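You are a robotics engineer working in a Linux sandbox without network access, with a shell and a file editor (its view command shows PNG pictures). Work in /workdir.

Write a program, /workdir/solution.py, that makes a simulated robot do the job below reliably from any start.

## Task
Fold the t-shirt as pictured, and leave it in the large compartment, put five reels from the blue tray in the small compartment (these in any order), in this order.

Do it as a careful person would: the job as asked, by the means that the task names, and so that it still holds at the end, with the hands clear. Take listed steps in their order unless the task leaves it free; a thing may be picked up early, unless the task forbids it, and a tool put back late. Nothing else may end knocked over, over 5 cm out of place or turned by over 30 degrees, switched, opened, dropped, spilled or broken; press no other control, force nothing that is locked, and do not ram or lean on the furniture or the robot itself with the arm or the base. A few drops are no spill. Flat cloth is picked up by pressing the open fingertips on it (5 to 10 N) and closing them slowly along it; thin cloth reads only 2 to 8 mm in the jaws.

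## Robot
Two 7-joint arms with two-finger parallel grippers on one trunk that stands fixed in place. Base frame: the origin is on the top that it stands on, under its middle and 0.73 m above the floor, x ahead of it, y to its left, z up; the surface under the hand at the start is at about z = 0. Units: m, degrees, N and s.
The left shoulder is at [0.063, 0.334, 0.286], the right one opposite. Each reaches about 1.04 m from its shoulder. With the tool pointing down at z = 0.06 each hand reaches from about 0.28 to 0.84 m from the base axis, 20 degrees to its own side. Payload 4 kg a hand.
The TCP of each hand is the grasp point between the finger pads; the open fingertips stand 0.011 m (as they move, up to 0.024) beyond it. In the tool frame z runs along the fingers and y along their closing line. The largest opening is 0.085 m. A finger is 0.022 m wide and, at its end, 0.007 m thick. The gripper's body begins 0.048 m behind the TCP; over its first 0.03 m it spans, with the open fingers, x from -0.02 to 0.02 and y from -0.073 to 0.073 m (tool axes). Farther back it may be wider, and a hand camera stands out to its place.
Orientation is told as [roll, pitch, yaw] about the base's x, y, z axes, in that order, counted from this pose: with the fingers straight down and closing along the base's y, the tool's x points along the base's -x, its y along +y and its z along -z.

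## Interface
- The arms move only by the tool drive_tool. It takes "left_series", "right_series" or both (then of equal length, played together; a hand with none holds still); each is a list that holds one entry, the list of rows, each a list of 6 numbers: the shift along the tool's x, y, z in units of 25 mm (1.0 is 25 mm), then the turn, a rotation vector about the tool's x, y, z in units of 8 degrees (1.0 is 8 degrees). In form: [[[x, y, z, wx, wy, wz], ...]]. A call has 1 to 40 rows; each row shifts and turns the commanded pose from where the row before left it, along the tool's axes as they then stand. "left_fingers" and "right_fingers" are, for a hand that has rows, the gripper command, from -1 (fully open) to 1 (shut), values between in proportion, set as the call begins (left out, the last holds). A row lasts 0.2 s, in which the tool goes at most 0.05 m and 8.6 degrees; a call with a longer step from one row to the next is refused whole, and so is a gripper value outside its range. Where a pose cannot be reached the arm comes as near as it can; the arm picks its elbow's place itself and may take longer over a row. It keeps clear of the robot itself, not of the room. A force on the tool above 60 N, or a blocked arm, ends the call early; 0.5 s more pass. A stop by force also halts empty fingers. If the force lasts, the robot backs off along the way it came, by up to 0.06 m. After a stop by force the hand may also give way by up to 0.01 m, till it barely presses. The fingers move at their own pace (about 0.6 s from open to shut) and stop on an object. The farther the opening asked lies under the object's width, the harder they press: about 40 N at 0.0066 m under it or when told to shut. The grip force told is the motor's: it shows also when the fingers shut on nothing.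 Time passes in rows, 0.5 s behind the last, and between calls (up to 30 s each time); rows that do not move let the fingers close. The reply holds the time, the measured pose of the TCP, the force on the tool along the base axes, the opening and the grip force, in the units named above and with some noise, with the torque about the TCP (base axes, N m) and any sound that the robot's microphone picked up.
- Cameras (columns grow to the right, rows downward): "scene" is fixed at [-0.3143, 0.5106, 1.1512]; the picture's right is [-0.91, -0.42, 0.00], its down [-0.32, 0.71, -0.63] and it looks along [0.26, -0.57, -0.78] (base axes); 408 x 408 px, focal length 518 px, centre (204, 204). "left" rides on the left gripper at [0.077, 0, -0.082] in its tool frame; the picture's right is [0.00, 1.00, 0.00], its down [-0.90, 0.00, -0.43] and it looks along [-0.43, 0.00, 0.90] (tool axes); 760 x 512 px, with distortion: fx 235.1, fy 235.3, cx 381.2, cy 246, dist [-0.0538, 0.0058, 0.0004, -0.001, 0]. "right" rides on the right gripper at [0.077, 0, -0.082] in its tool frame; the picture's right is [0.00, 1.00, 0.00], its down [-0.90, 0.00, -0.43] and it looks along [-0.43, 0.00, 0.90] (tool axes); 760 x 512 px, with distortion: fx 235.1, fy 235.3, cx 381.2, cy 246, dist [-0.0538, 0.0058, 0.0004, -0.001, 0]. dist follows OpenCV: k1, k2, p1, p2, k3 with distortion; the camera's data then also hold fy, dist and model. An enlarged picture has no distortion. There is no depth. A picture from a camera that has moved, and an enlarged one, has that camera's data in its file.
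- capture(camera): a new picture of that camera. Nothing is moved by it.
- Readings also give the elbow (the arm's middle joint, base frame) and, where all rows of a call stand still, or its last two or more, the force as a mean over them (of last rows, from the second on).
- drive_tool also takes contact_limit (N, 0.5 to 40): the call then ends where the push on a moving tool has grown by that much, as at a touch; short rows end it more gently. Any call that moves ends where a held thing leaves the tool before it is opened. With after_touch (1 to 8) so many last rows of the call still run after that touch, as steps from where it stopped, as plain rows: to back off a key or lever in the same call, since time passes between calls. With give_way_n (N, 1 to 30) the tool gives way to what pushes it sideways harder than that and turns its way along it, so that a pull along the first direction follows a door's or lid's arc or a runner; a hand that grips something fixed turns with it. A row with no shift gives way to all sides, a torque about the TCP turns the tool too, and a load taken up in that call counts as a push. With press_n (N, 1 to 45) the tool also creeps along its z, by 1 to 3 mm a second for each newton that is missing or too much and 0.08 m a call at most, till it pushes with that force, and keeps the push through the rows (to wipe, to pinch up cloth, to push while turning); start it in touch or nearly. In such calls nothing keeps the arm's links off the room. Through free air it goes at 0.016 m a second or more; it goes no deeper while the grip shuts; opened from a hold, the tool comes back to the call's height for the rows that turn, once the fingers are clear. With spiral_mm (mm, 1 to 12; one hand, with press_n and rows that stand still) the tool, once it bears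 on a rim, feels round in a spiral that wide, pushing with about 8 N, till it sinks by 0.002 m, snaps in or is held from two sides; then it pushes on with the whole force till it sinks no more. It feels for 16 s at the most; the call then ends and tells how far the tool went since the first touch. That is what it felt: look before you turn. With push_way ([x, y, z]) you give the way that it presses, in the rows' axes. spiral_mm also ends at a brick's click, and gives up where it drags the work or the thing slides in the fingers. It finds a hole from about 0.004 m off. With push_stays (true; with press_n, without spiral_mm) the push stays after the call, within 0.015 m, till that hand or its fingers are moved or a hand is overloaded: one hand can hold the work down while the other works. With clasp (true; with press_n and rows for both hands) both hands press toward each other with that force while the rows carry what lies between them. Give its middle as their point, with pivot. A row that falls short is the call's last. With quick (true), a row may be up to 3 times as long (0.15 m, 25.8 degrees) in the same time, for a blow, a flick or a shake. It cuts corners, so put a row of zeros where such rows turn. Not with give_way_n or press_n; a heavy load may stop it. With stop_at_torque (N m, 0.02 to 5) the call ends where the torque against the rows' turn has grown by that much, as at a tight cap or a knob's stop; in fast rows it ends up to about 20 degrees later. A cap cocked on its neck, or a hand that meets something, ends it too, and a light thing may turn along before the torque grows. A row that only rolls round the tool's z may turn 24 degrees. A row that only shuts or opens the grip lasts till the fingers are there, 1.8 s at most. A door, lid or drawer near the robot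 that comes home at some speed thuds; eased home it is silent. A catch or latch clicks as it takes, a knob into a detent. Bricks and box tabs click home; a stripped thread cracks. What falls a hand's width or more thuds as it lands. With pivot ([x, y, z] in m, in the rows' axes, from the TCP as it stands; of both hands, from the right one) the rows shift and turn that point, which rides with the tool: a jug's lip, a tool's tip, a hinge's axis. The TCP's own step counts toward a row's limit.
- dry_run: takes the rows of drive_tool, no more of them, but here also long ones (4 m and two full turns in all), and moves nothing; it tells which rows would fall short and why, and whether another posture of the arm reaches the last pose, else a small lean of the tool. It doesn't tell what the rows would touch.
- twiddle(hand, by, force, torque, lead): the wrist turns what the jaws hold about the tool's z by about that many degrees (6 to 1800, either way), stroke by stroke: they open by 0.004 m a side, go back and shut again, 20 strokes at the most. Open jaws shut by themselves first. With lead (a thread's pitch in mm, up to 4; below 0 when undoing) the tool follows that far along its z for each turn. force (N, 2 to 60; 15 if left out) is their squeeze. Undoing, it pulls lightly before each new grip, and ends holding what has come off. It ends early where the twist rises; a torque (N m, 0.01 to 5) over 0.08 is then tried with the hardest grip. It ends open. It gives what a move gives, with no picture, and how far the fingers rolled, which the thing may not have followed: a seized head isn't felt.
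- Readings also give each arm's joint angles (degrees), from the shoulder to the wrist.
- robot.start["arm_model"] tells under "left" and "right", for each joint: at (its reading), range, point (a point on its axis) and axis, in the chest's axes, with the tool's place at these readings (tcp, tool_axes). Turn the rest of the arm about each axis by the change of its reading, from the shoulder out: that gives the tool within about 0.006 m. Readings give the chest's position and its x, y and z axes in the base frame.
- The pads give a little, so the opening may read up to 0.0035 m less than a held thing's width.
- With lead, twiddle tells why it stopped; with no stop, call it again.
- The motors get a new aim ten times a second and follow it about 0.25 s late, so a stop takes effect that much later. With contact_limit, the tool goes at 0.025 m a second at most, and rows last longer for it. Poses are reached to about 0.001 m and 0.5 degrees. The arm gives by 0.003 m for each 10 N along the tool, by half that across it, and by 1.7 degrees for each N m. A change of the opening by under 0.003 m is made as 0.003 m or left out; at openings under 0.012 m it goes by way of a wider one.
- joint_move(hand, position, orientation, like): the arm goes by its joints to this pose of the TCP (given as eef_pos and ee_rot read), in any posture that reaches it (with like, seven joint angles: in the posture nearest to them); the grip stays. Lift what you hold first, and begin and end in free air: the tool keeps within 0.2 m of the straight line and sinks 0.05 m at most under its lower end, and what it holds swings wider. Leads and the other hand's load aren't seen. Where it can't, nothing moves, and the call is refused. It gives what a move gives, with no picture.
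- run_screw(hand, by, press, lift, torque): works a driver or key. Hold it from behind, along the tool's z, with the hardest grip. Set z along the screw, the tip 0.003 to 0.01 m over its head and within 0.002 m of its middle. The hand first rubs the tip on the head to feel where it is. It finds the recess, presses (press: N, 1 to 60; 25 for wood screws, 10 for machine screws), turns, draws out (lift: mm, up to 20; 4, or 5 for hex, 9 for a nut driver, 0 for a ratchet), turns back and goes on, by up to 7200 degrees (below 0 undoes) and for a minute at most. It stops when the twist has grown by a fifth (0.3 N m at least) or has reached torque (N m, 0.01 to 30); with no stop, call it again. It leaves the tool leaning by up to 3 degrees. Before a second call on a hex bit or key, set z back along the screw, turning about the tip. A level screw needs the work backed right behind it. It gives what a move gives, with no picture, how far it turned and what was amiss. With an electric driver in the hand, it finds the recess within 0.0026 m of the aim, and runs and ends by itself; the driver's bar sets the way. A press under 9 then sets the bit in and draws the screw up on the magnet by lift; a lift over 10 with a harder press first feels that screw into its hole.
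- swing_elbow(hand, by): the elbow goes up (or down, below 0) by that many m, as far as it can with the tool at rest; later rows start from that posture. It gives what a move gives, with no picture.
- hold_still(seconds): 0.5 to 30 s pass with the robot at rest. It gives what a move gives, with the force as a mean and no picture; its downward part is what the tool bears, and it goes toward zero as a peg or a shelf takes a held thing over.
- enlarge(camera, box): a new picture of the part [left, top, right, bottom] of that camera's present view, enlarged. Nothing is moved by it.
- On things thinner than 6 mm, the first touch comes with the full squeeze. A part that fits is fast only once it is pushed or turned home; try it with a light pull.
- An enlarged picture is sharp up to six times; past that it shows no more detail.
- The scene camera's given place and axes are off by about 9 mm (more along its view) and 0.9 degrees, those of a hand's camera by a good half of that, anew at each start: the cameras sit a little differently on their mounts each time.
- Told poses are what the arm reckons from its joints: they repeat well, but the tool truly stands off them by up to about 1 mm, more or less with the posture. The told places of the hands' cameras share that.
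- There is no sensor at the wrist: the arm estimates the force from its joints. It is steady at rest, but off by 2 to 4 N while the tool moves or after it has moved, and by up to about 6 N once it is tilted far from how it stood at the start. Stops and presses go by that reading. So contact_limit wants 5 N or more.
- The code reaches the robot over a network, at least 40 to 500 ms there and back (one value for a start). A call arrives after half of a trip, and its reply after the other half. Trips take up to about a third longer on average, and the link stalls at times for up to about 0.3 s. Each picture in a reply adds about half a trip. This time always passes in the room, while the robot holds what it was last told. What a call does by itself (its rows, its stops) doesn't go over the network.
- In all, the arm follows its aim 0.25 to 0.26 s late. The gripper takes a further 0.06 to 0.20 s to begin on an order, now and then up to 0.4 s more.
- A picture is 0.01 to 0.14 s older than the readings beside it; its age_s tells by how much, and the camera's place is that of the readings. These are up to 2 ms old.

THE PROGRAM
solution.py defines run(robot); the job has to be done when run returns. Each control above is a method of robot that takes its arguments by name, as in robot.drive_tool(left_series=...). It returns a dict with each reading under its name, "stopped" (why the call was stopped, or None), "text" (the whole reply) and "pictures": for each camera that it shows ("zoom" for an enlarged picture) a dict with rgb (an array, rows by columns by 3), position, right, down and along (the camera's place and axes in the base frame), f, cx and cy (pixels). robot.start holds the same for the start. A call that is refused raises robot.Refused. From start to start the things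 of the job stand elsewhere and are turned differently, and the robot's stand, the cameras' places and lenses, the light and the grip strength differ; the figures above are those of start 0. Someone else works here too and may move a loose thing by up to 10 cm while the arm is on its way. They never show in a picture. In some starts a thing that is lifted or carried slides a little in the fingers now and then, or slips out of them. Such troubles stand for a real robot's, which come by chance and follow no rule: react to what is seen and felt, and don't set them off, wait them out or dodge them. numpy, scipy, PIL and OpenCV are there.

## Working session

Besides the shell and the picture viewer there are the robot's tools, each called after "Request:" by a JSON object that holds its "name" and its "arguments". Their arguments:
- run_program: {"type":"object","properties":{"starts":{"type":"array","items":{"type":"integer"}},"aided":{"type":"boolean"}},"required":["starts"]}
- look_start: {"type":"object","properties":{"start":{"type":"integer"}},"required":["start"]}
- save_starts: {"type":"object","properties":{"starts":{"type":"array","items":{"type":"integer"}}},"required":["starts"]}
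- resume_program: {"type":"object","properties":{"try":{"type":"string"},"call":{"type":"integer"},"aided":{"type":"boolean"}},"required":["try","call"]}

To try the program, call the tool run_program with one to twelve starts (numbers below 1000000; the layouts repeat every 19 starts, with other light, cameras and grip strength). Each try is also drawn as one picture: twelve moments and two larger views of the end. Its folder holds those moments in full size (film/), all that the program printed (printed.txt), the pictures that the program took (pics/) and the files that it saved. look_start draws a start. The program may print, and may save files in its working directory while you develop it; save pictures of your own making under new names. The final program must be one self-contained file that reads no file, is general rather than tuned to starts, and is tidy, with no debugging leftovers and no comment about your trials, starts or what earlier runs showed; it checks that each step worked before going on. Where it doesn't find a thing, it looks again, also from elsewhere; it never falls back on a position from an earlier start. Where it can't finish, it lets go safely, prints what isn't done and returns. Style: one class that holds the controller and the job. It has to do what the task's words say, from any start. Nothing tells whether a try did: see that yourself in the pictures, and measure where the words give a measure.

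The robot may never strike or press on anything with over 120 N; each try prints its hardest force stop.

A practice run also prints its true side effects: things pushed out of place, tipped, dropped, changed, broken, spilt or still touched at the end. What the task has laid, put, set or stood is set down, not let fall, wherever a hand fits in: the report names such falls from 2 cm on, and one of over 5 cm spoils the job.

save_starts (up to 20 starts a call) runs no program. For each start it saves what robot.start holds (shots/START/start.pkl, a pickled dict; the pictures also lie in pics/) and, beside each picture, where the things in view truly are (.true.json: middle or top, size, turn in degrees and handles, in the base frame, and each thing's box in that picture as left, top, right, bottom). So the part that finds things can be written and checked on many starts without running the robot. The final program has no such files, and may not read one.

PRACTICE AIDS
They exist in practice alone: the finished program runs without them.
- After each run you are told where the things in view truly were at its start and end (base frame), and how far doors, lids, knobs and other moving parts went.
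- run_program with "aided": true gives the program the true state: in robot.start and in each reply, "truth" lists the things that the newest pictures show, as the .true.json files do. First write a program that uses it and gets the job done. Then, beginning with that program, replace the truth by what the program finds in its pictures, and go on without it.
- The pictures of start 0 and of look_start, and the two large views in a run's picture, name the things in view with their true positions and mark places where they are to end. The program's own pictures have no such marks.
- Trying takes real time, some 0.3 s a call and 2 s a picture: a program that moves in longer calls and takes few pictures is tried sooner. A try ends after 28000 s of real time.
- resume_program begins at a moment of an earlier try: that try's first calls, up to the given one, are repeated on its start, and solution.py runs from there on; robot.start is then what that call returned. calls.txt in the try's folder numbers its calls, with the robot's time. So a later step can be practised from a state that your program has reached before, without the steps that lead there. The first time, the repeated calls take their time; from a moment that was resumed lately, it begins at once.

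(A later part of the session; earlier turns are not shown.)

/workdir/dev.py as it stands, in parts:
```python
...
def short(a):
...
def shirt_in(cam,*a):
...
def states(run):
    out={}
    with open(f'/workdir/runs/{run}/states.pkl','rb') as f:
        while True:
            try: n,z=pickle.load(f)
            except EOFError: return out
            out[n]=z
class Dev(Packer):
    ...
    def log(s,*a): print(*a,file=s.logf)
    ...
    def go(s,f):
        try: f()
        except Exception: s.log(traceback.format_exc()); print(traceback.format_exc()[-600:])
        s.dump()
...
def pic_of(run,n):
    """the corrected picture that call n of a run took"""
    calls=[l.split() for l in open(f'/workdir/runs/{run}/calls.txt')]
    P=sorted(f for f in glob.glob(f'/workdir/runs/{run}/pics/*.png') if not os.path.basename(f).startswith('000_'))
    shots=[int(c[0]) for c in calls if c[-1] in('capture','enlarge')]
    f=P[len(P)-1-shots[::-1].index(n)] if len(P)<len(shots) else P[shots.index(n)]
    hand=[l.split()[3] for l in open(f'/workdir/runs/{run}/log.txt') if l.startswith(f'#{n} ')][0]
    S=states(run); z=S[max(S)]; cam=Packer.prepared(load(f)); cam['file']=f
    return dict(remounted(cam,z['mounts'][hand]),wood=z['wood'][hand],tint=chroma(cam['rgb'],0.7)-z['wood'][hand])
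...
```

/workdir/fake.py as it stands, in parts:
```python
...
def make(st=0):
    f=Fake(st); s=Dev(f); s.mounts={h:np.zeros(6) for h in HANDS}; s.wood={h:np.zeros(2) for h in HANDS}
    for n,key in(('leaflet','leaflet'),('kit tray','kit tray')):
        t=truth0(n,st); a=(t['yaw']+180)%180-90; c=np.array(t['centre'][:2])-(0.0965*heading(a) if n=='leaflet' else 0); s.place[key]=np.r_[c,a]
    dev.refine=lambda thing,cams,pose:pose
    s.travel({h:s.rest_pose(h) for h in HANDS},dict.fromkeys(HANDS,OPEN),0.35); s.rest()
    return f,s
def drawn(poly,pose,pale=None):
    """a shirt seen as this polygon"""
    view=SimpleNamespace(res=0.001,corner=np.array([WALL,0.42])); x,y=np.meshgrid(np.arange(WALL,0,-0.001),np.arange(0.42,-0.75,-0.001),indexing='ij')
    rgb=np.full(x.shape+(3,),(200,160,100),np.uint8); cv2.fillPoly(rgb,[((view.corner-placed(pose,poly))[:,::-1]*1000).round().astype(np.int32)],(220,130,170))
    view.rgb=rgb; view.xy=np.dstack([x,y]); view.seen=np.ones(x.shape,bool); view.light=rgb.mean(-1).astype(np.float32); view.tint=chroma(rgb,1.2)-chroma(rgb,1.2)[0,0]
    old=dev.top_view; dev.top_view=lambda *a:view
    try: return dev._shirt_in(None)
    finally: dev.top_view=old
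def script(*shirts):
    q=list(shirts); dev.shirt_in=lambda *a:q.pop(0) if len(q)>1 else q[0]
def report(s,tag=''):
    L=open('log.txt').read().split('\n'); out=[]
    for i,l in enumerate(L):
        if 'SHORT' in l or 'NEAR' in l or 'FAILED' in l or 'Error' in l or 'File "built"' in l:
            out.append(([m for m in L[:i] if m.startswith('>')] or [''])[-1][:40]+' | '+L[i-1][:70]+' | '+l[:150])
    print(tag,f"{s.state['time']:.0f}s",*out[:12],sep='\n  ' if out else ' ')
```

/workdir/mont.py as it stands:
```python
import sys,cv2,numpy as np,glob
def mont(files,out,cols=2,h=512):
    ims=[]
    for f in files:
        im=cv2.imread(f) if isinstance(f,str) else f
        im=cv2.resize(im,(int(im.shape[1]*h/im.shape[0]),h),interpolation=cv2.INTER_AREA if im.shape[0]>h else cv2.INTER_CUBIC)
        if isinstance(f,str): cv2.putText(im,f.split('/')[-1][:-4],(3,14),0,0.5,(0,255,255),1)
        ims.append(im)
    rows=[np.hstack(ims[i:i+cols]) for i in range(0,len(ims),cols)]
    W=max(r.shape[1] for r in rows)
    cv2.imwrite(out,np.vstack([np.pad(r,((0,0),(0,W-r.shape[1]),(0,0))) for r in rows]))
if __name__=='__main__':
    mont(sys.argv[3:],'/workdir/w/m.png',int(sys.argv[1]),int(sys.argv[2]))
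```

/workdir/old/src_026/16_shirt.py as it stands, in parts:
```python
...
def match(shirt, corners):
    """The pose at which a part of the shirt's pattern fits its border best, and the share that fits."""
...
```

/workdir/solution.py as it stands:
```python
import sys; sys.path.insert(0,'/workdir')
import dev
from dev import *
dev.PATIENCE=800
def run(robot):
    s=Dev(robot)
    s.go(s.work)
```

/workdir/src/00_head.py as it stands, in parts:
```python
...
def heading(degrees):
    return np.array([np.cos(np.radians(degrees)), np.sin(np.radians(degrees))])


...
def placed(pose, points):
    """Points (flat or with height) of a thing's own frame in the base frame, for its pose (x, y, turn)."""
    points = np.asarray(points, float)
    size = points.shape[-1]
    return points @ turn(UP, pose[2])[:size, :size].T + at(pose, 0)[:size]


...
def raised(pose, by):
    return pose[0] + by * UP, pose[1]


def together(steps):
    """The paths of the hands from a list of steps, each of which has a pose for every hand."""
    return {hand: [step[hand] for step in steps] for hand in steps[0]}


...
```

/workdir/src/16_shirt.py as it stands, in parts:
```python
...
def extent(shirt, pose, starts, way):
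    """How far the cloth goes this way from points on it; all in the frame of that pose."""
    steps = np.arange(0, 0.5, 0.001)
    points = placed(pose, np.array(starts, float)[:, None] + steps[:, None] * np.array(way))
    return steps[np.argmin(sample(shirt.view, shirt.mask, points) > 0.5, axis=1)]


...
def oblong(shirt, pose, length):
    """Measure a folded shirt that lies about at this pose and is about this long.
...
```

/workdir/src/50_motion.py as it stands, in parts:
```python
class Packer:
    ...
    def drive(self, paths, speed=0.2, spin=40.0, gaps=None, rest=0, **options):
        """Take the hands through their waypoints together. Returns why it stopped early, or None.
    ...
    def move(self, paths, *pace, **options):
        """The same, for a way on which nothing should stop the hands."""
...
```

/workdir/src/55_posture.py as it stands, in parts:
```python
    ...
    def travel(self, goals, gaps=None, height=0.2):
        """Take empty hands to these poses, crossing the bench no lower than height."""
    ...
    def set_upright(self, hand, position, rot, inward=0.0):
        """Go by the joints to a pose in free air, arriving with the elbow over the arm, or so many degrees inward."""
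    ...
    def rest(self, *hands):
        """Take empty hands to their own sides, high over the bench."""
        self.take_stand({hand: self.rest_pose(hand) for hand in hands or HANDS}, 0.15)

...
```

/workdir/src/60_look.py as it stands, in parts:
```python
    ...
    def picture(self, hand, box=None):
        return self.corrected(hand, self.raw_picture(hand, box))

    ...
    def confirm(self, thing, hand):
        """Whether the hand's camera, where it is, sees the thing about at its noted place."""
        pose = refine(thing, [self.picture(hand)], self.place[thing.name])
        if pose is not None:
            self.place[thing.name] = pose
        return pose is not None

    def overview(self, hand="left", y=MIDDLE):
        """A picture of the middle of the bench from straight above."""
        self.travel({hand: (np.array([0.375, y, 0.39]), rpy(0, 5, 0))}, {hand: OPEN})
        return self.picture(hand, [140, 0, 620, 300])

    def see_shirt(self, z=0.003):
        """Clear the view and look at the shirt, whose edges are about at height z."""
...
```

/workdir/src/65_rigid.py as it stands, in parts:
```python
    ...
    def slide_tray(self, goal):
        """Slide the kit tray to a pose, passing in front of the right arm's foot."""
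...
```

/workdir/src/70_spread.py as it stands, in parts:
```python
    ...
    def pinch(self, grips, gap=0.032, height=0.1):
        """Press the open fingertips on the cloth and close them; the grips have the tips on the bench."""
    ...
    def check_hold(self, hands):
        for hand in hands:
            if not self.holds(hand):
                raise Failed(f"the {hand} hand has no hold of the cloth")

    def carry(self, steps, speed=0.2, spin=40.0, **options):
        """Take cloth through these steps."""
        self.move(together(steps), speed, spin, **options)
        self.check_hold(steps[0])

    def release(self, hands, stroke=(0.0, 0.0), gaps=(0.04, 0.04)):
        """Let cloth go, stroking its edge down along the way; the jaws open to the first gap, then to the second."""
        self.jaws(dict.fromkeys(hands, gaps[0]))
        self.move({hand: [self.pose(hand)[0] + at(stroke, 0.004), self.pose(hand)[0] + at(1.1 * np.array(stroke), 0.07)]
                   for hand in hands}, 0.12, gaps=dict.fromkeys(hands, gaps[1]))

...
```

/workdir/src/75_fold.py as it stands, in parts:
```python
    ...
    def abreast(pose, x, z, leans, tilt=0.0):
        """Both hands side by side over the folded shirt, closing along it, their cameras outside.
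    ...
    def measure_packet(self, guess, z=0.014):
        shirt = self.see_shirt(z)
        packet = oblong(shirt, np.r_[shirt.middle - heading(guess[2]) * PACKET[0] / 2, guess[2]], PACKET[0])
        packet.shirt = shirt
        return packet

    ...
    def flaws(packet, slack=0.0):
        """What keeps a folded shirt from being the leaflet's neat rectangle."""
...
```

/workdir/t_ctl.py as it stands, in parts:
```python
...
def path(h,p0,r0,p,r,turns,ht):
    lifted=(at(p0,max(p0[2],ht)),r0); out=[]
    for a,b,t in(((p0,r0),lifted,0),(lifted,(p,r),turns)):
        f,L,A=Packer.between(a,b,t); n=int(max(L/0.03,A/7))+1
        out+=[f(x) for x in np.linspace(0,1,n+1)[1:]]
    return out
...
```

View /workdir/w/m.png

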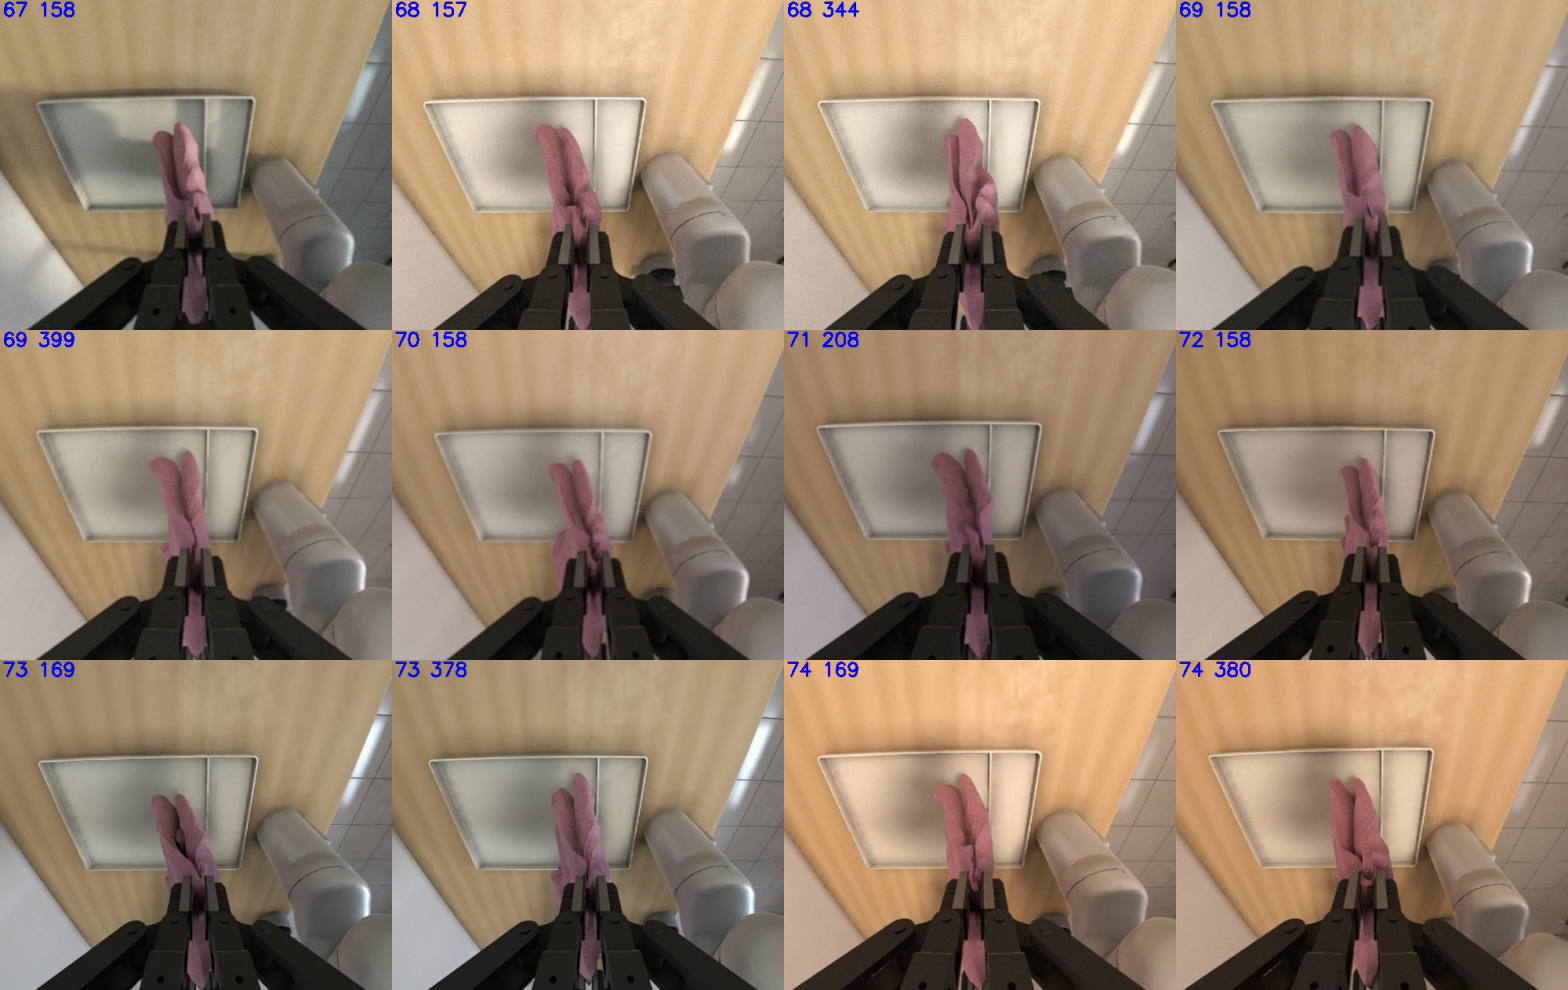

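```bash
cd /workdir; grep -n -E '^#(119|120|121) |fold_hem @121' runs/028_start68/log.txt | cut -c1-220
cat > exp21.py <<'E'
import sys; sys.path.insert(0,'/workdir')
import dev
from dev import *
V=dict(lift=0.2,short=0.04,gap=0.05,tilt=-12,inside=0.012,z=0.006,sweep=0.008)
class X(Dev):
    def fold_hem(s,strip):
        s.log('> fold_hem')
        pose, leans = strip.pose, (23, 24)
        grips = s.abreast(pose, 0.007, 0.0, leans)
        s.rest()
        s.set_upright("right", *raised(grips["right"], 0.11), 35)
        s.pinch(grips, 0.034)
        s.carry([s.abreast(pose, x, z, leans) for x, z in ((0.012, 0.04), (0.02, V['lift']), (0.06, 0.195), (0.1, 0.19))],0.15)
        shirt = dev.shirt_in(s.picture("right"), 0.006); dev.shirt_in(s.picture("left"), 0.006)
        neck = 0.25 + extent(shirt, pose, [(0.25, -y) for y in np.linspace(0.04, 0.064, 7)], (1, 0)).max()
        s.log('neck',neck)
        end = np.r_[placed(pose, (neck - V['short'], 0.0)), pose[2]]
        s.carry([s.abreast(end, x, z, leans, tilt) for x, z, leans, tilt in
                    ((-0.11, 0.163, (18, 12), 5), (-0.05, 0.11, (14, 2), 12), (0.0, 0.022, (11, -7), 18))], 0.18)
        s.release(HANDS, 0.028 * heading(pose[2]), (0.022, 0.045))
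        return s.measure_packet(np.r_[placed(end, (0.03 - PACKET[0], 0.0)), pose[2]])
    def turn_into_tray(s,packet):
        s.log('> turn')
        s.rest()
        s.slide_tray(np.array([0.37, packet.shirt.border[:, 1].min() - 0.012 - TRAY[1], 0.0]))
        packet=s.measure_packet(packet.pose,0.01); leans=(11,-11); t=V['tilt']
        pose=np.r_[placed(packet.pose,(np.mean(packet.far[[0,-1]])-V['inside'],0)),packet.pose[2]]
        s.rest()
        s.travel(s.abreast(pose, 0.002, 0.05, leans, t), dict.fromkeys(HANDS, V['gap']), 0.12)
        s.move(together([s.abreast(pose, 0.0, V['z']+0.001, leans, t)]), 0.05)
        s.drive(together([s.abreast(pose, -V['sweep'], V['z']-0.001, leans, t)]), 0.02, gaps=dict.fromkeys(HANDS, 0))
        s.picture('left'); s.picture('right')
        s.check_hold(HANDS)
        s.carry([s.abreast(pose, x, z, leans, tilt) for x, z, tilt in ((-0.03, 0.08, -8), (-0.08, 0.17, 0), (-0.12, 0.245, 0))])
        s.carry([s.abreast(s.large(), 0.11, 0.245, leans)], 0.15)
        s.confirm(KIT_TRAY, "right"); s.picture('left')
        large = s.large()
        s.carry([s.abreast(large, 0.11, 0.245, leans)], 0.15, rest=1)
        s.carry([s.abreast(large, x, z, leans, tilt) for x, z, tilt in ((0.11, 0.195, 0), (0.052, 0.163, 0), (-0.025, 0.094, -6), (-0.078, 0.02, -12))], 0.15)
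        s.picture('right')
        s.release(HANDS, -0.026 * heading(large[2]), (0.025, 0.04))
        s.rest()
        sh=dev.shirt_in(s.overview('left',large[1]),0.02)
        p=oblong(sh,np.r_[sh.middle-heading(0)*0.11,0],0.22); p.shirt=sh; s.log('RESULT',short(p),s.flaws(p),cv2.minAreaRect((sh.border*1000).astype(np.float32))[1])
        s.picture('right'); print(short(p),s.flaws(p))
def run(robot):
    s=X(robot,resume=('028_start68',120))
    def job():
        strip=oblong(dev.shirt_in(s.picture('left',[140,0,620,300]),0.008),np.array([0.168,MIDDLE,0]),LENGTH-0.01); s.log(short(strip))
        s.turn_into_tray(s.fold_hem(strip))
    s.go(job)
E
cat > t_fake4.py <<'E'
from fake import *
import exp21
rect=lambda l,w:[(0,w/2),(l,w/2),(l,-w/2),(0,-w/2)]
P=np.array([0.166,MIDDLE,0.0])
f,s=make(0); s.__class__=exp21.X; s.home=dict(s.place)
strip=drawn(rect(0.43,0.18),P); dr=drawn(rect(0.36,0.18),P); pk=drawn(rect(0.215,0.18),(0.31,MIDDLE,0))
script(dr,dr,pk,pk,pk)
s.go(lambda:s.turn_into_tray(s.fold_hem(oblong(strip,P,0.425)))); report(s,'x')
E
python t_fake4.py 2>&1 | cut -c1-220 | tail; cat fake.py | head -70
```

```text
277:#119 293s/1844 l [452,278,302] [0,0,180] F[0,1,-1] g24.4 q[20,12,16,93,-3,74,-3] 
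278:#119 293s/1844 r [450,-550,298] [0,0,-180] F[2,0,0] g24.0 q[-34,20,-7,83,2,76,27] 
279:#120 298s/1849 l [375,-149,389] [0,5,0] F[0,-1,-1] g84.8 q[49,45,-23,24,13,113,118] 
280:#121 298s enlarge left
283:>>> fold_hem @121 298s pose[0.169,-0.143,-0.324] w[178,179,177,174,172,170,168,169,163] near[-6,-6,-5,-4,0,0,1,1,1] far[421,427,420,417,416,417,423,430,420]
pose[0.309,-0.150,0.000] w[182,182,182,182,182,182,182,182,182] near[0,0,0,0,0,0,0,0,0] far[216,216,216,216,216,216,216,216,216] []
x
  79s
  >> set_upright @27 44s right [0.450,-0.5 | #38 63s/1 r [519,-441,269] [0,-11,90] F[0,0,0] g3.0 q[-7,26,20,80,-19, |    !! ['SHORT left 0.292']
  >> set_upright @27 44s right [0.450,-0.5 | #41 64s/1 r [519,-441,269] [0,-11,90] F[0,0,0] g3.0 q[-7,26,20,80,-19, |    !! ['SHORT left 0.334']
  >> set_upright @27 44s right [0.450,-0.5 | #42 67s/1 r [336,-441,43] [12,-11,88] F[0,0,0] g3.0 q[-13,36,18,119,-2 |    !! ['SHORT left 0.270']
  > set_upright @46 72s left [0.450,0.280, | #48 79s/1 l [375,-370,390] [0,5,0] F[0,0,0] g85.0 q[47,44,-64,18,28,10 |    !! ['SHORT left 0.276']
"""kinematic stand-in for the robot: finds Python errors and poses out of reach"""
import os; os.chdir('/workdir/w')
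import sys; sys.path.insert(0,'/workdir')
import dev
from dev import *
class Fake:
    class Refused(Exception): pass
    def __init__(s,st=0):
        z=pickle.load(open(f'/workdir/shots/{st}/start.pkl','rb')); s.start=z; s.z={k:v for k,v in z.items() if k not in('pictures','arm_model')}; s.P=Packer(s); s.z['text']=''; s.z['stopped']=None
        s.pose={h:s.P.pose(h) for h in HANDS}; s.held=0.003; s.blank=dict(z['pictures']['left']); s.notes=[]; s.over={}
    def ik(s,h,pos,rot):
        q=np.array(s.z[h+'_joint angles'],float)
        for _ in range(8):
            tcp,axes,points,hinges=s.P.forward(h,q); e=np.r_[pos-tcp,0.3*rotvec(rot@axes.T)]
            if np.linalg.norm(e)<0.0005: break
            J=np.vstack([np.cross(hinges,tcp-points).T,0.3*hinges.T]); I=J.T@np.linalg.inv(J@J.T+1e-4*np.eye(6))
            q=q+np.clip(np.degrees(I@e),-25,25)
        s.z[h+'_joint angles']=q.tolist()
        for j,lim in enumerate([160,115,75,143.5,160,116.5,163]):
            if abs(q[j])>lim and abs(q[j])>abs(s.over.get((h,j),0)): s.over[h,j]=q[j]
        if q[1]<-12: s.over[h,1]=min(q[1],s.over.get((h,1),0))
        return np.linalg.norm(e)
    def put(s,h,p,r):
        s.pose[h]=(p,r); s.z[h+'_eef_pos']=p.tolist(); s.z[h+'_ee_rot']=Rotation.from_matrix(r@DOWN).as_euler('xyz',degrees=True).tolist()
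    def drive_tool(s,**k):
        worst={}; n=0; near=9; s.over={}
        series={h:k[h+'_series'][0] for h in HANDS if h+'_series' in k}
        n=len(list(series.values())[0]); assert 1<=n<=40 and all(len(v)==n for v in series.values())
        for i in range(n):
            for h,rows in series.items():
                row=np.array(rows[i]); p,r=s.pose[h]; lim=3 if k.get('quick') else 1
                if np.linalg.norm(row[:3])*0.025>0.05*lim+1e-6 or np.linalg.norm(row[3:])*8>8.6*lim: raise s.Refused('long row')
                p=p+r@row[:3]*0.025; r=r@Rotation.from_rotvec(row[3:]*8,degrees=True).as_matrix(); s.put(h,p,r)
                worst[h]=max(worst.get(h,0),s.ik(h,p,r))
            pts={h:np.array([s.pose[h][0]+s.pose[h][1]@c for c in([0,0,-0.06],[0.077,0,-0.082],[0,0,-0.15],[0,0,-0.23],[0,0,-0.31])]) for h in HANDS}
            near=min(near,np.linalg.norm(pts['left'][:,None]-pts['right'],axis=2).min())
        for h in series:
            if h+'_fingers' in k:
                g=(1-k[h+'_fingers'])/2*OPEN; s.z[h+'_finger_gap']=max(g,s.held)
        s.z['time']+=0.2*n+0.7
        s.z['text']='\n'.join([f'SHORT {h} {w:.3f}' for h,w in worst.items() if w>0.005]+([f'NEAR {near:.3f}'] if near<0.1 else [])+[f'SHORT {h} q{j+1}={v:.0f}' for (h,j),v in s.over.items()])
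        return dict(s.z)
    def joint_move(s,hand,position,orientation,like):
        s.z[hand+'_joint angles']=like; r=rpy(*orientation)
        for _ in range(3): s.ik(hand,np.array(position),r)
        s.put(hand,np.array(position),r); s.z["time"]+=3; s.over={}; s.z["text"]=""; return dict(s.z)
    def swing_elbow(s,hand,by):
        q=np.array(s.z[hand+'_joint angles'])
        for _ in range(200):
            if abs(q[2])<28: break
            tcp,axes,points,hinges=s.P.forward(hand,q); J=np.vstack([np.cross(hinges,tcp-points).T,0.3*hinges.T]); n=np.linalg.svd(J)[2][-1]
            s.z[hand+'_joint angles']=(q-n*np.sign(n[2]*q[2])*2).tolist(); s.ik(hand,*s.pose[hand]); q=np.array(s.z[hand+'_joint angles'])
        return dict(s.z)
    def hold_still(s,seconds): return dict(s.z)
    def capture(s,camera): return dict(pictures={camera:s.blank},text='')
    def enlarge(s,camera,box): return dict(pictures={'zoom':s.blank},text='')
def make(st=0):
    f=Fake(st); s=Dev(f); s.mounts={h:np.zeros(6) for h in HANDS}; s.wood={h:np.zeros(2) for h in HANDS}
    for n,key in(('leaflet','leaflet'),('kit tray','kit tray')):
        t=truth0(n,st); a=(t['yaw']+180)%180-90; c=np.array(t['centre'][:2])-(0.0965*heading(a) if n=='leaflet' else 0); s.place[key]=np.r_[c,a]
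    dev.refine=lambda thing,cams,pose:pose
    s.travel({h:s.rest_pose(h) for h in HANDS},dict.fromkeys(HANDS,OPEN),0.35); s.rest()
    return f,s
def drawn(poly,pose,pale=None):
    """a shirt seen as this polygon"""
    view=SimpleNamespace(res=0.001,corner=np.array([WALL,0.42])); x,y=np.meshgrid(np.arange(WALL,0,-0.001),np.arange(0.42,-0.75,-0.001),indexing='ij')
    rgb=np.full(x.shape+(3,),(200,160,100),np.uint8); cv2.fillPoly(rgb,[((view.corner-placed(pose,poly))[:,::-1]*1000).round().astype(np.int32)],(220,130,170))
    view.rgb=rgb; view.xy=np.dstack([x,y]); view.seen=np.ones(x.shape,bool); view.light=rgb.mean(-1).astype(np.float32); view.tint=chroma(rgb,1.2)-chroma(rgb,1.2)[0,0]
    old=dev.top_view; dev.top_view=lambda *a:view
    try: return dev._shirt_in(None)
```

```bash
cd /workdir; python - <<'E'
import re
s=open('exp21.py').read()
s=s.replace("np.array([0.37, packet","np.array([0.315, packet")
s=s.replace("s.abreast(s.large(), 0.11, 0.245, leans)","s.abreast(s.large(), 0.105, 0.24, (17,-8),12)").replace("s.abreast(large, 0.11, 0.245, leans)","s.abreast(large, 0.105, 0.24, (17,-8),12)")
s=s.replace("for x, z, tilt in ((0.11, 0.195, 0), (0.052, 0.163, 0), (-0.025, 0.094, -6), (-0.078, 0.02, -12))]","for x, z, leans, tilt in ((0.11, 0.195, (17,-8),12), (0.052, 0.163,(15,-9), 6), (-0.025, 0.094,(12,-10), -3), (-0.078, 0.02,(11,-11), -12))]")
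s=s.replace("s.overview('left',large[1])","s.overview('right',large[1])").replace("s.picture('right'); print(short(p)","print(short(p)")
open('exp21.py','w').write(s)
E
python t_fake4.py 2>&1 | cut -c1-220 | tail; grep -E '^#' w/log.txt | tail -22 | cut -c1-150
```

```text
pose[0.309,-0.150,0.000] w[182,182,182,182,182,182,182,182,182] near[0,0,0,0,0,0,0,0,0] far[216,216,216,216,216,216,216,216,216] []
x
  75s
  >> set_upright @27 44s right [0.450,-0.5 | #47 75s/2 r [375,-370,390] [0,5,0] F[0,0,0] g85.0 q[20,3,29,88,-1,93,- |    !! ['SHORT right q7=-171']
#34 59s/1 r [510,-222,28] [12,-11,88] F[0,0,0] g3.0 q[10,48,7,91,-22,53,-80] 
#35 59s capture left
#36 59s capture right
#37 61s/1 l [393,-78,269] [0,-11,-90] F[0,0,0] g3.0 q[56,25,15,81,-16,66,-127] 
#37 61s/1 r [393,-222,269] [0,-11,90] F[0,0,0] g3.0 q[17,6,10,107,-13,64,-91] 
#38 63s/1 l [454,-295,263] [13,-17,-94] F[0,0,0] g3.0 q[63,48,17,44,-14,67,-139] 
#38 63s/1 r [454,-440,264] [-12,-8,92] F[0,0,0] g3.0 q[-5,11,23,105,-20,59,-51] 
#39 63s capture right
#40 63s capture left
#41 64s/1 l [454,-295,263] [13,-17,-94] F[0,0,0] g3.0 q[63,48,17,44,-14,67,-139] 
#41 64s/1 r [454,-440,264] [-12,-8,92] F[0,0,0] g3.0 q[-5,11,23,105,-20,59,-51] 
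#42 67s/1 l [281,-298,43] [-12,-11,-88] F[0,0,0] g3.0 q[66,59,6,60,-25,57,-140] 
#42 67s/1 r [281,-441,43] [12,-11,88] F[0,0,0] g3.0 q[-14,34,22,128,-23,38,-34] 
#43 67s capture right
#44 68s/1 l [281,-298,43] [-12,-11,-88] F[0,0,0] g25.0 q[66,59,6,60,-25,57,-140] 
#44 68s/1 r [281,-441,43] [12,-11,88] F[0,0,0] g25.0 q[-14,34,22,128,-23,38,-34] 
#45 69s/1 l [252,-298,113] [-12,-11,-88] F[0,0,0] g40.0 q[69,53,7,61,-24,63,-145] 
#45 69s/1 r [252,-441,113] [12,-11,88] F[0,0,0] g40.0 q[-11,21,28,129,-14,48,-39] 
#46 72s/1 l [450,280,300] [0,0,-180] F[0,0,0] g40.0 q[11,12,5,93,-1,73,-5] 
#46 72s/1 r [450,-550,300] [0,0,180] F[0,0,0] g40.0 q[-19,19,14,84,-4,76,34] 
#47 75s/2 r [375,-370,390] [0,5,0] F[0,0,0] g85.0 q[20,3,29,88,-1,93,-170] 
#48 75s enlarge right
```

```bash
cd /workdir; python - <<'E'
s=open('exp21.py').read()
s=s.replace("sh=dev.shirt_in(s.overview('right',large[1]),0.02)","s.slide_tray(np.array([0.37, MIDDLE - 0.005, 0.0])); sh=s.see_shirt(0.02)")
open('exp21.py','w').write(s)
E
python t_fake4.py 2>&1 | cut -c1-220 | tail -4; cp exp21.py solution.py
```

```text
pose[0.309,-0.150,0.000] w[182,182,182,182,182,182,182,182,182] near[0,0,0,0,0,0,0,0,0] far[216,216,216,216,216,216,216,216,216] []
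x 88s
```

Request:
{"name": "resume_program", "arguments": {"try": "028_start68", "call": 120, "aided": true}}

```text
start 68: the program ran to its end; ended at 430 s after 61 calls; force stops 0; side effects: kit tray was pushed out of place; picture: runs/029_start68/film.png
truly, at the start (base frame, m): large compartment top [0.249, -0.59, 0.004], turned -80.0 degrees; pink t-shirt middle [0.186, -0.169, 0.032], its own corners (two of the hem, then the upper outer ends) [[0.265, -0.164, 0.001], [0.193, -0.174, 0.001], [0.137, -0.071, 0.001], [0.241, -0.246, 0.001]], the middle of its top edge [0.102, -0.147, 0.005], 20% lying open; reel middle [0.188, 0.127, 0.015], turned -117.0 degrees; reel middle [0.051, 0.144, 0.015], turned 143.0 degrees; reel middle [0.094, 0.205, 0.015], turned 168.0 degrees; reel middle [0.12, 0.135, 0.015], turned -167.0 degrees; reel middle [0.162, 0.196, 0.015], turned -142.0 degrees; folding leaflet middle [0.488, -0.152, 0.133], turned -83.0 degrees; kit tray middle [0.211, -0.596, 0.011], turned -80.0 degrees
truly, at the end (base frame, m): large compartment top [0.407, -0.155, 0.004], turned -90.0 degrees; pink t-shirt middle [0.41, -0.147, 0.018], its own corners (two of the hem, then the upper outer ends) [[0.31, -0.2, 0.032], [0.287, -0.117, 0.026], [0.419, -0.188, 0.019], [0.441, -0.134, 0.019]], the middle of its top edge [0.326, -0.161, 0.021], 26% lying open; reel middle [0.188, 0.127, 0.015], turned -117.0 degrees; small compartment top [0.231, -0.155, 0.004], turned -90.0 degrees; reel middle [0.051, 0.144, 0.015], turned 143.0 degrees; reel middle [0.094, 0.205, 0.015], turned 168.0 degrees; reel middle [0.12, 0.135, 0.015], turned -167.0 degrees; reel middle [0.162, 0.196, 0.015], turned -142.0 degrees;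 kit tray middle [0.368, -0.155, 0.011], turned -90.0 degrees
pose[0.284,-0.157,4.281] w[170,169,171,172,176,176,176,173,168] near[0,-2,-2,-2,-1,1,4,5,4] far[228,227,226,224,222,220,217,216,213] []
```

```bash
cd /workdir; R=runs/029_start68; grep -v -E 'refine|^#.* [lr]J? \[4(49|5[012]),(-5[45].|2[78].),' $R/log.txt | cut -c1-170 | head -90; cat > t_x.py <<'E'
import sys,re,glob
from dev import *
from mont import mont
run=sys.argv[1]; R='/workdir/runs/'+run; ims=[]
P=sorted(f for f in glob.glob(R+'/pics/*.png') if not os.path.basename(f).startswith('000_'))
L=open(R+'/log.txt').read().split('\n'); shots=[(int(l.split()[0][1:]),l.split()[2],L[i+1:i+3]) for i,l in enumerate(L) if re.match(r'#\d+ \S+ (capture|enlarge)',l)]
for (n,kind,nx),f in zip(shots,P[-len(shots):]):
    if any('refine' in k for k in nx[:2]) and not any('refine' in k for k in nx[:0]) and '-a' not in sys.argv: continue
    s=f'{R}/s{n:03d}.jpg'
    if kind=='enlarge': im=cv2.resize(cv2.imread(s)[30:430,220:620],None,fx=1.25,fy=1.25)
    else: im=cv2.imread(f)[0:500,130:630].copy()
    cv2.putText(im,str(n),(3,20),0,0.8,(255,0,0),2); ims.append(im)
mont(ims,'w/m.png',4,390)
E
python t_x.py 029_start68
```

```text
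#121 298s enlarge left
   S top 43 own [[166,-169,14],[179,-107,10],[481,-183,13],[460,-134,22]] neck [588,-148,2] open 0.49
   shirt s121.jpg mid[375,-144] area 0.072 print 0.00
pose[0.169,-0.143,-0.262] w[178,178,177,174,172,171,168,169,163] near[-7,-6,-5,-5,0,0,0,1,0] far[420,427,420,417,416,417,423,429,419]
> fold_hem
> set_upright @122 302s right [0.176,-0.200,0.132] <(3, 3)> 35
#123 311s/17 rJ [178,-199,132] [0,24,90] F[1,1,1] g24.0 q[103,21,48,134,-3,51,-141] 
> pinch @123 311s {left:([0.177,-0.066,0.022],<(3, 3)>),right:([0.176,-0.200,0.022],<(3, 3)>)} 0.034
#124 315s/22 l [177,-66,52] [0,-23,-90] F[1,0,0] g34.0 q[43,37,-32,133,-52,-12,-103] 
#124 315s/22 r [175,-200,53] [0,24,90] F[2,0,0] g34.0 q[93,36,38,138,-15,34,-133] 
#125 317s/30 l [177,-67,28] [0,-23,-90] F[-1,0,7] g34.4 q[40,43,-36,133,-46,-19,-105] 
#125 317s/30 r [176,-200,28] [0,24,89] F[1,-2,14] g34.8 q[90,40,34,138,-19,29,-130] 
   S top 43 own [[167,-169,14],[176,-106,10],[481,-183,13],[460,-134,22]] neck [588,-148,2] open 0.49
#126 322s/71 l [178,-68,29] [0,-23,-90] F[2,-1,8] g3.2 q[40,43,-36,133,-47,-19,-105] 
#126 322s/71 r [177,-199,29] [-1,24,89] F[5,1,16] g6.4 q[90,40,34,138,-18,29,-131] 
   S top 43 own [[166,-169,21],[165,-98,11],[470,-178,13],[450,-129,22]] neck [581,-145,2] open 0.49
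#127 326s/92 l [270,-67,208] [0,-22,-90] F[-1,-3,-2] g2.7 q[65,14,15,115,-31,37,-117] 
#127 326s/92 r [270,-201,207] [1,24,90] F[0,-1,-1] g4.8 q[94,17,56,119,4,66,-130] 
   S top 205 own [[280,-165,202],[263,-100,192],[391,-180,13],[373,-131,22]] neck [503,-147,2] open 0.29
#128 326s capture right
   shirt s128.jpg mid[411,-161] area 0.026 print 0.00
#129 326s capture left
   shirt s129.jpg mid[361,-164] area 0.048 print 0.00
neck 0.34199999999999997
#130 330s/120 l [464,-72,44] [18,-11,-94] F[-1,-1,2] g2.7 q[59,43,18,103,-27,15,-111] 
#130 330s/120 r [464,-213,45] [-18,-7,92] F[1,0,-1] g4.8 q[7,33,-8,130,-40,-3,-61] 
   S top 52 own [[468,-172,52],[466,-103,24],[399,-179,10],[383,-131,20]] neck [506,-146,2] open 0.24
#131 332s/131 l [464,-72,44] [18,-11,-94] F[0,0,1] g22.0 q[59,43,18,103,-27,15,-111] 
#131 332s/131 r [464,-212,45] [-18,-7,92] F[2,0,0] g21.6 q[7,33,-9,130,-40,-3,-61] 
   S top 49 own [[467,-170,46],[469,-99,31],[398,-179,10],[381,-132,19]] neck [505,-146,2] open 0.24
#132 334s/145 l [495,-72,114] [18,-11,-94] F[0,-1,0] g44.8 q[60,38,24,96,-24,28,-112] 
#132 334s/145 r [494,-212,114] [-18,-7,92] F[1,0,-2] g44.4 q[24,24,15,122,-35,17,-68] 
   S top 41 own [[508,-165,6],[499,-96,25],[398,-179,10],[382,-132,19]] neck [506,-147,2] open 0.24
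> measure_packet @132 334s [0.281,-0.143,-0.262]
>> set_upright @133 337s left [0.450,0.280,0.300] <(3, 3)>
>> set_upright @134 340s right [0.450,-0.550,0.300] <(3, 3)>
#136 346s/159 l [373,-150,390] [0,5,0] F[0,1,-1] g84.8 q[46,48,-43,23,29,115,114] 
#137 346s enlarge left
   shirt s137.jpg mid[404,-141] area 0.035 print 0.00
< measure_packet pose[0.300,-0.142,0.500] w[173,171,173,173,173,171,169,173,175] near[-1,-1,0,0,0,0,1,1,2] far[207,209,208,202,201,204,211,212,208]
> turn
> slide_tray @138 351s [0.315,-0.357,0.000]
#139 353s/170 r [268,-704,194] [0,0,-170] F[1,0,-1] g60.8 q[-58,22,4,100,-2,57,73] 
#140 353s capture right
#141 356s/174 r [270,-704,61] [0,0,-170] F[1,1,-1] g18.0 q[-58,35,3,108,-3,35,73] 
>> feel_to @141 356s right ([0.270,-0.704,0.034],<(3, 3)>)
#142 358s/176 r [269,-704,34] [0,0,-170] F[-1,0,0] g18.0 q[-58,39,3,109,-3,31,73] 
<< feel_to 0.001
#143 359s/178 r [269,-704,34] [0,0,-170] F[-1,0,-1] g2.7 q[-58,39,3,109,-3,31,74] 
#144 362s/186 r [354,-472,34] [0,0,180] F[-1,-2,3] g2.7 q[-20,32,7,129,-11,18,37] 
#145 364s/188 r [354,-472,34] [0,0,180] F[0,-1,-1] g18.0 q[-20,32,7,129,-11,19,37] 
#146 366s/190 r [354,-473,83] [0,0,180] F[0,0,-2] g18.0 q[-17,24,10,126,-8,29,34] 
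#147 368s/192 r [354,-472,194] [0,0,-180] F[1,1,-1] g60.0 q[-14,10,13,118,-3,51,29] 
#148 368s capture right
> measure_packet @148 368s [0.300,-0.142,0.500] 0.010
#150 374s/201 l [378,-149,390] [0,5,0] F[0,0,-2] g84.8 q[48,47,-34,21,22,115,116] 
#151 374s enlarge left
   shirt s151.jpg mid[405,-142] area 0.036 print 0.00
< measure_packet pose[0.300,-0.143,0.500] w[177,175,177,178,176,175,174,175,178] near[0,0,0,0,0,1,2,2,2] far[210,211,209,204,203,206,213,216,210]
#153 382s/214 l [505,-69,74] [-12,-11,-87] F[-1,1,1] g50.0 q[48,56,32,67,-44,73,-101] 
#153 382s/214 r [505,-213,73] [12,-11,88] F[0,0,-1] g50.0 q[42,62,70,92,-62,87,-50] 
#154 384s/221 l [502,-69,30] [-12,-11,-87] F[1,0,1] g50.0 q[46,58,25,69,-41,65,-101] 
#154 384s/221 r [503,-214,31] [12,-11,88] F[-1,0,-2] g50.0 q[42,66,68,94,-66,84,-47] 
   S top 40 own [[508,-165,6],[497,-96,24],[398,-179,10],[382,-132,19]] neck [506,-146,2] open 0.24
#155 386s/239 l [495,-70,31] [-12,-11,-87] F[0,3,4] g4.8 q[45,57,23,71,-39,63,-102] 
#155 386s/239 r [496,-212,32] [12,-11,88] F[-1,0,6] g5.6 q[43,65,68,96,-66,84,-47] 
   S top 39 own [[513,-177,5],[496,-97,24],[406,-180,11],[389,-132,20]] neck [509,-147,2] open 0.23
#156 386s capture left
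#157 386s capture right
#158 390s/281 l [378,-71,266] [0,-11,-89] F[1,-1,-1] g4.4 q[69,25,33,85,-24,67,-121] 
#158 390s/281 r [377,-214,265] [0,-11,90] F[0,0,-1] g5.2 q[77,35,104,111,-43,87,-51] 
   S top 266 own [[400,-182,249],[378,-99,257],[380,-185,141],[366,-136,126]] neck [394,-149,241] open 0.08
#159 393s/304 l [455,-282,264] [12,-17,-94] F[0,-1,-2] g4.4 q[69,47,32,48,-27,67,-132] 
#159 393s/304 r [454,-426,264] [-12,-8,92] F[0,-1,-4] g4.8 q[37,28,88,106,-44,76,-25] 
   S top 266 own [[481,-395,251],[456,-313,256],[471,-399,140],[458,-350,125]] neck [477,-363,242] open 0.07
#160 393s capture right
   S top 266 own [[481,-395,251],[457,-313,256],[469,-399,140],[456,-350,125]] neck [477,-363,242] open 0.07
#161 393s capture left
   S top 266 own [[481,-395,251],[456,-313,256],[470,-399,140],[458,-350,125]] neck [477,-363,242] open 0.07
#162 396s/327 l [453,-282,262] [13,-17,-94] F[2,-1,0] g4.4 q[69,47,32,49,-27,67,-132] 
#162 396s/327 r [453,-426,263] [-12,-8,92] F[0,-1,-3] g4.8 q[37,28,88,107,-44,75,-25] 
   S top 264 own [[480,-395,250],[455,-312,254],[469,-399,139],[456,-350,123]] neck [475,-363,241] open 0.07
#163 399s/359 l [280,-282,47] [-12,-11,-88] F[-1,1,3] g4.4 q[72,58,21,65,-39,60,-131] 
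#163 399s/359 r [281,-426,43] [12,-11,88] F[1,-1,0] g4.8 q[14,50,66,131,-53,59,0] 
   S top 50 own [[294,-404,37],[280,-308,44],[361,-388,19],[384,-335,19]] neck [290,-358,35] open 0.22
#164 399s capture right
   S top 49 own [[294,-404,37],[280,-307,43],[361,-388,19],[384,-335,19]] neck [290,-357,35] open 0.22
#165 400s/382 l [280,-282,44] [-13,-11,-88] F[0,0,2] g24.4 q[72,58,21,64,-39,60,-131] 
#165 400s/382 r [281,-426,43] [12,-11,88] F[1,-2,-1] g24.8 q[15,50,66,131,-53,59,0] 
   S top 49 own [[302,-405,35],[266,-307,46],[365,-388,19],[386,-335,19]] neck [295,-358,30] open 0.23
```

View /workdir/w/m.png

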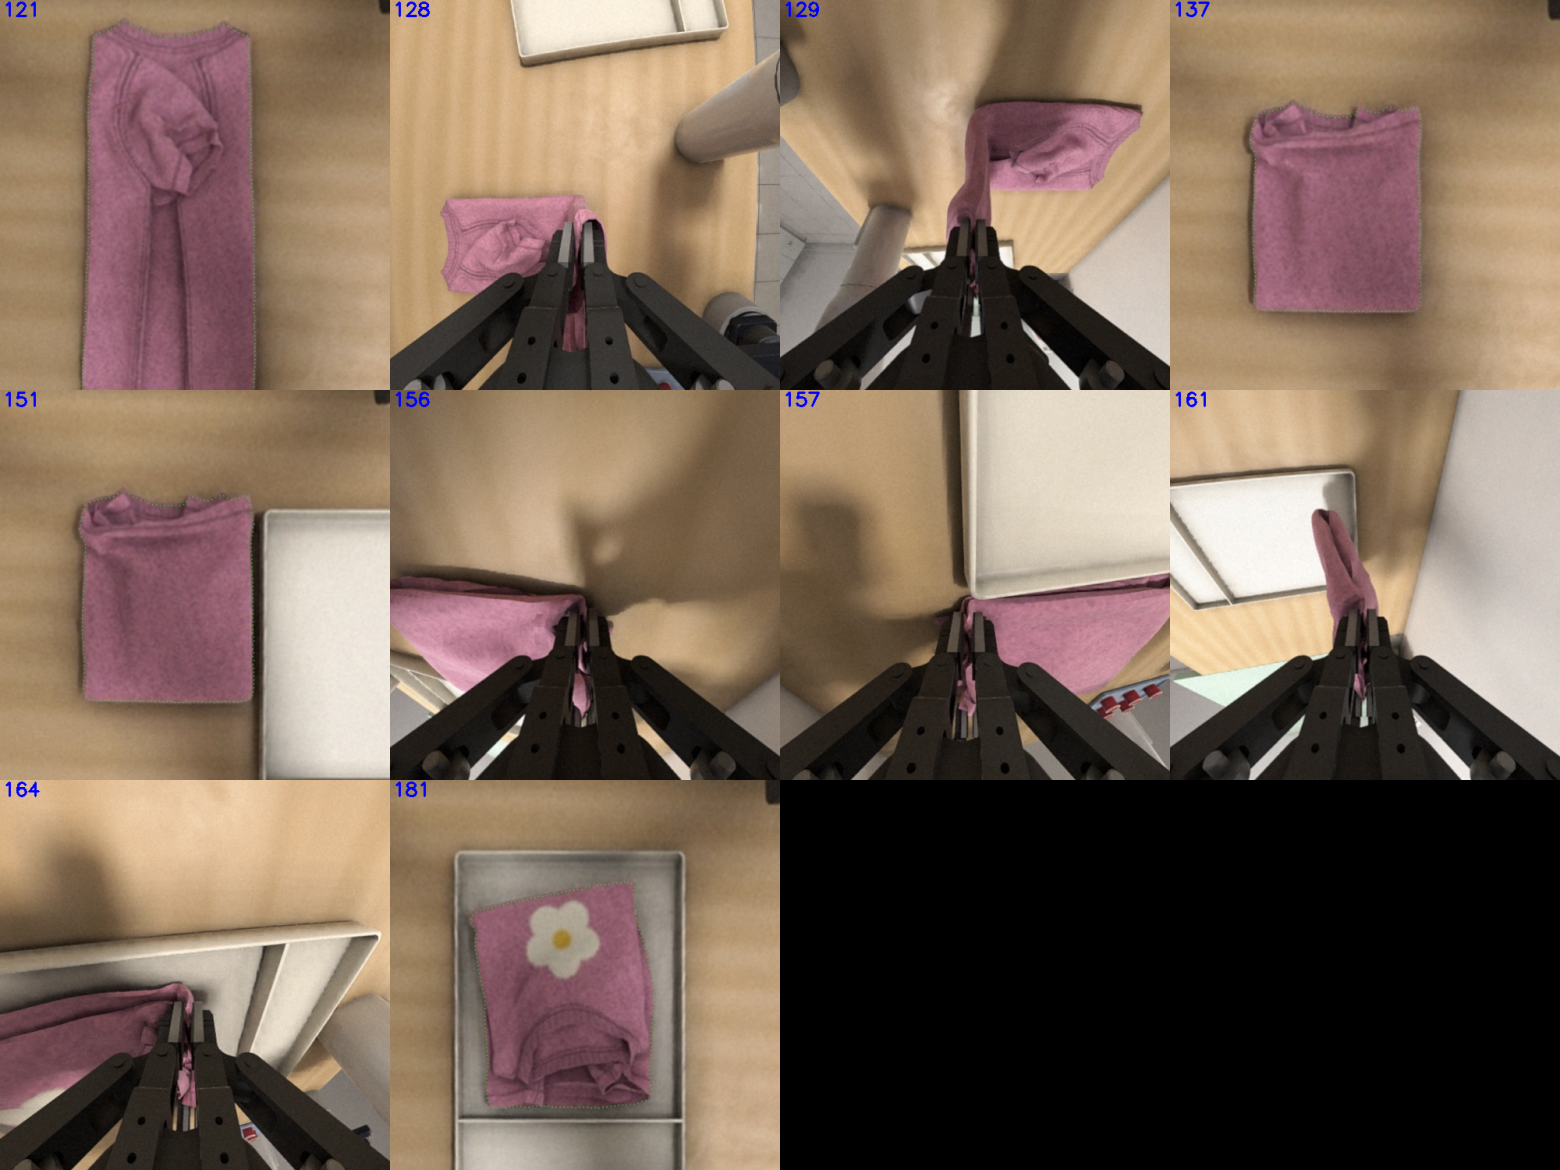

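```bash
cd /workdir; R=runs/029_start68; tail -22 $R/log.txt | grep -E 'S top|RESULT' | cut -c1-200; python - <<'E'
import cv2,glob,numpy as np
R='/workdir/runs/029_start68'
a=cv2.imread(R+'/s181.jpg')[100:400,270:540]; b=cv2.imread(R+'/s151.jpg')[100:400,260:530]
f=sorted(glob.glob(R+'/film/*.png')); print(f)
cv2.imwrite('w/m.png',cv2.resize(np.hstack([b,a]),None,fx=2.5,fy=2.5,interpolation=cv2.INTER_CUBIC))
E
```

```text
   S top 43 own [[256,-400,32],[233,-317,26],[364,-388,19],[386,-334,19]] neck [271,-361,21] open 0.26
   S top 43 own [[310,-200,32],[287,-117,26],[419,-188,19],[441,-134,19]] neck [326,-161,21] open 0.26
RESULT pose[0.284,-0.157,4.281] w[170,169,171,172,176,176,176,173,168] near[0,-2,-2,-2,-1,1,4,5,4] far[228,227,226,224,222,220,217,216,213] [] (228.6717987060547, 180.5198974609375)
['/workdir/runs/029_start68/film/00_0s.png', '/workdir/runs/029_start68/film/01_19s.png', '/workdir/runs/029_start68/film/02_54s.png', '/workdir/runs/029_start68/film/03_72s.png', '/workdir/runs/029_start68/film/04_102s.png', '/workdir/runs/029_start68/film/05_128s.png', '/workdir/runs/029_start68/film/06_166s.png', '/workdir/runs/029_start68/film/07_200s.png', '/workdir/runs/029_start68/film/08_250s.png', '/workdir/runs/029_start68/film/09_293s.png', '/workdir/runs/029_start68/film/10_374s.png', '/workdir/runs/029_start68/film/11_430s.png']
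```

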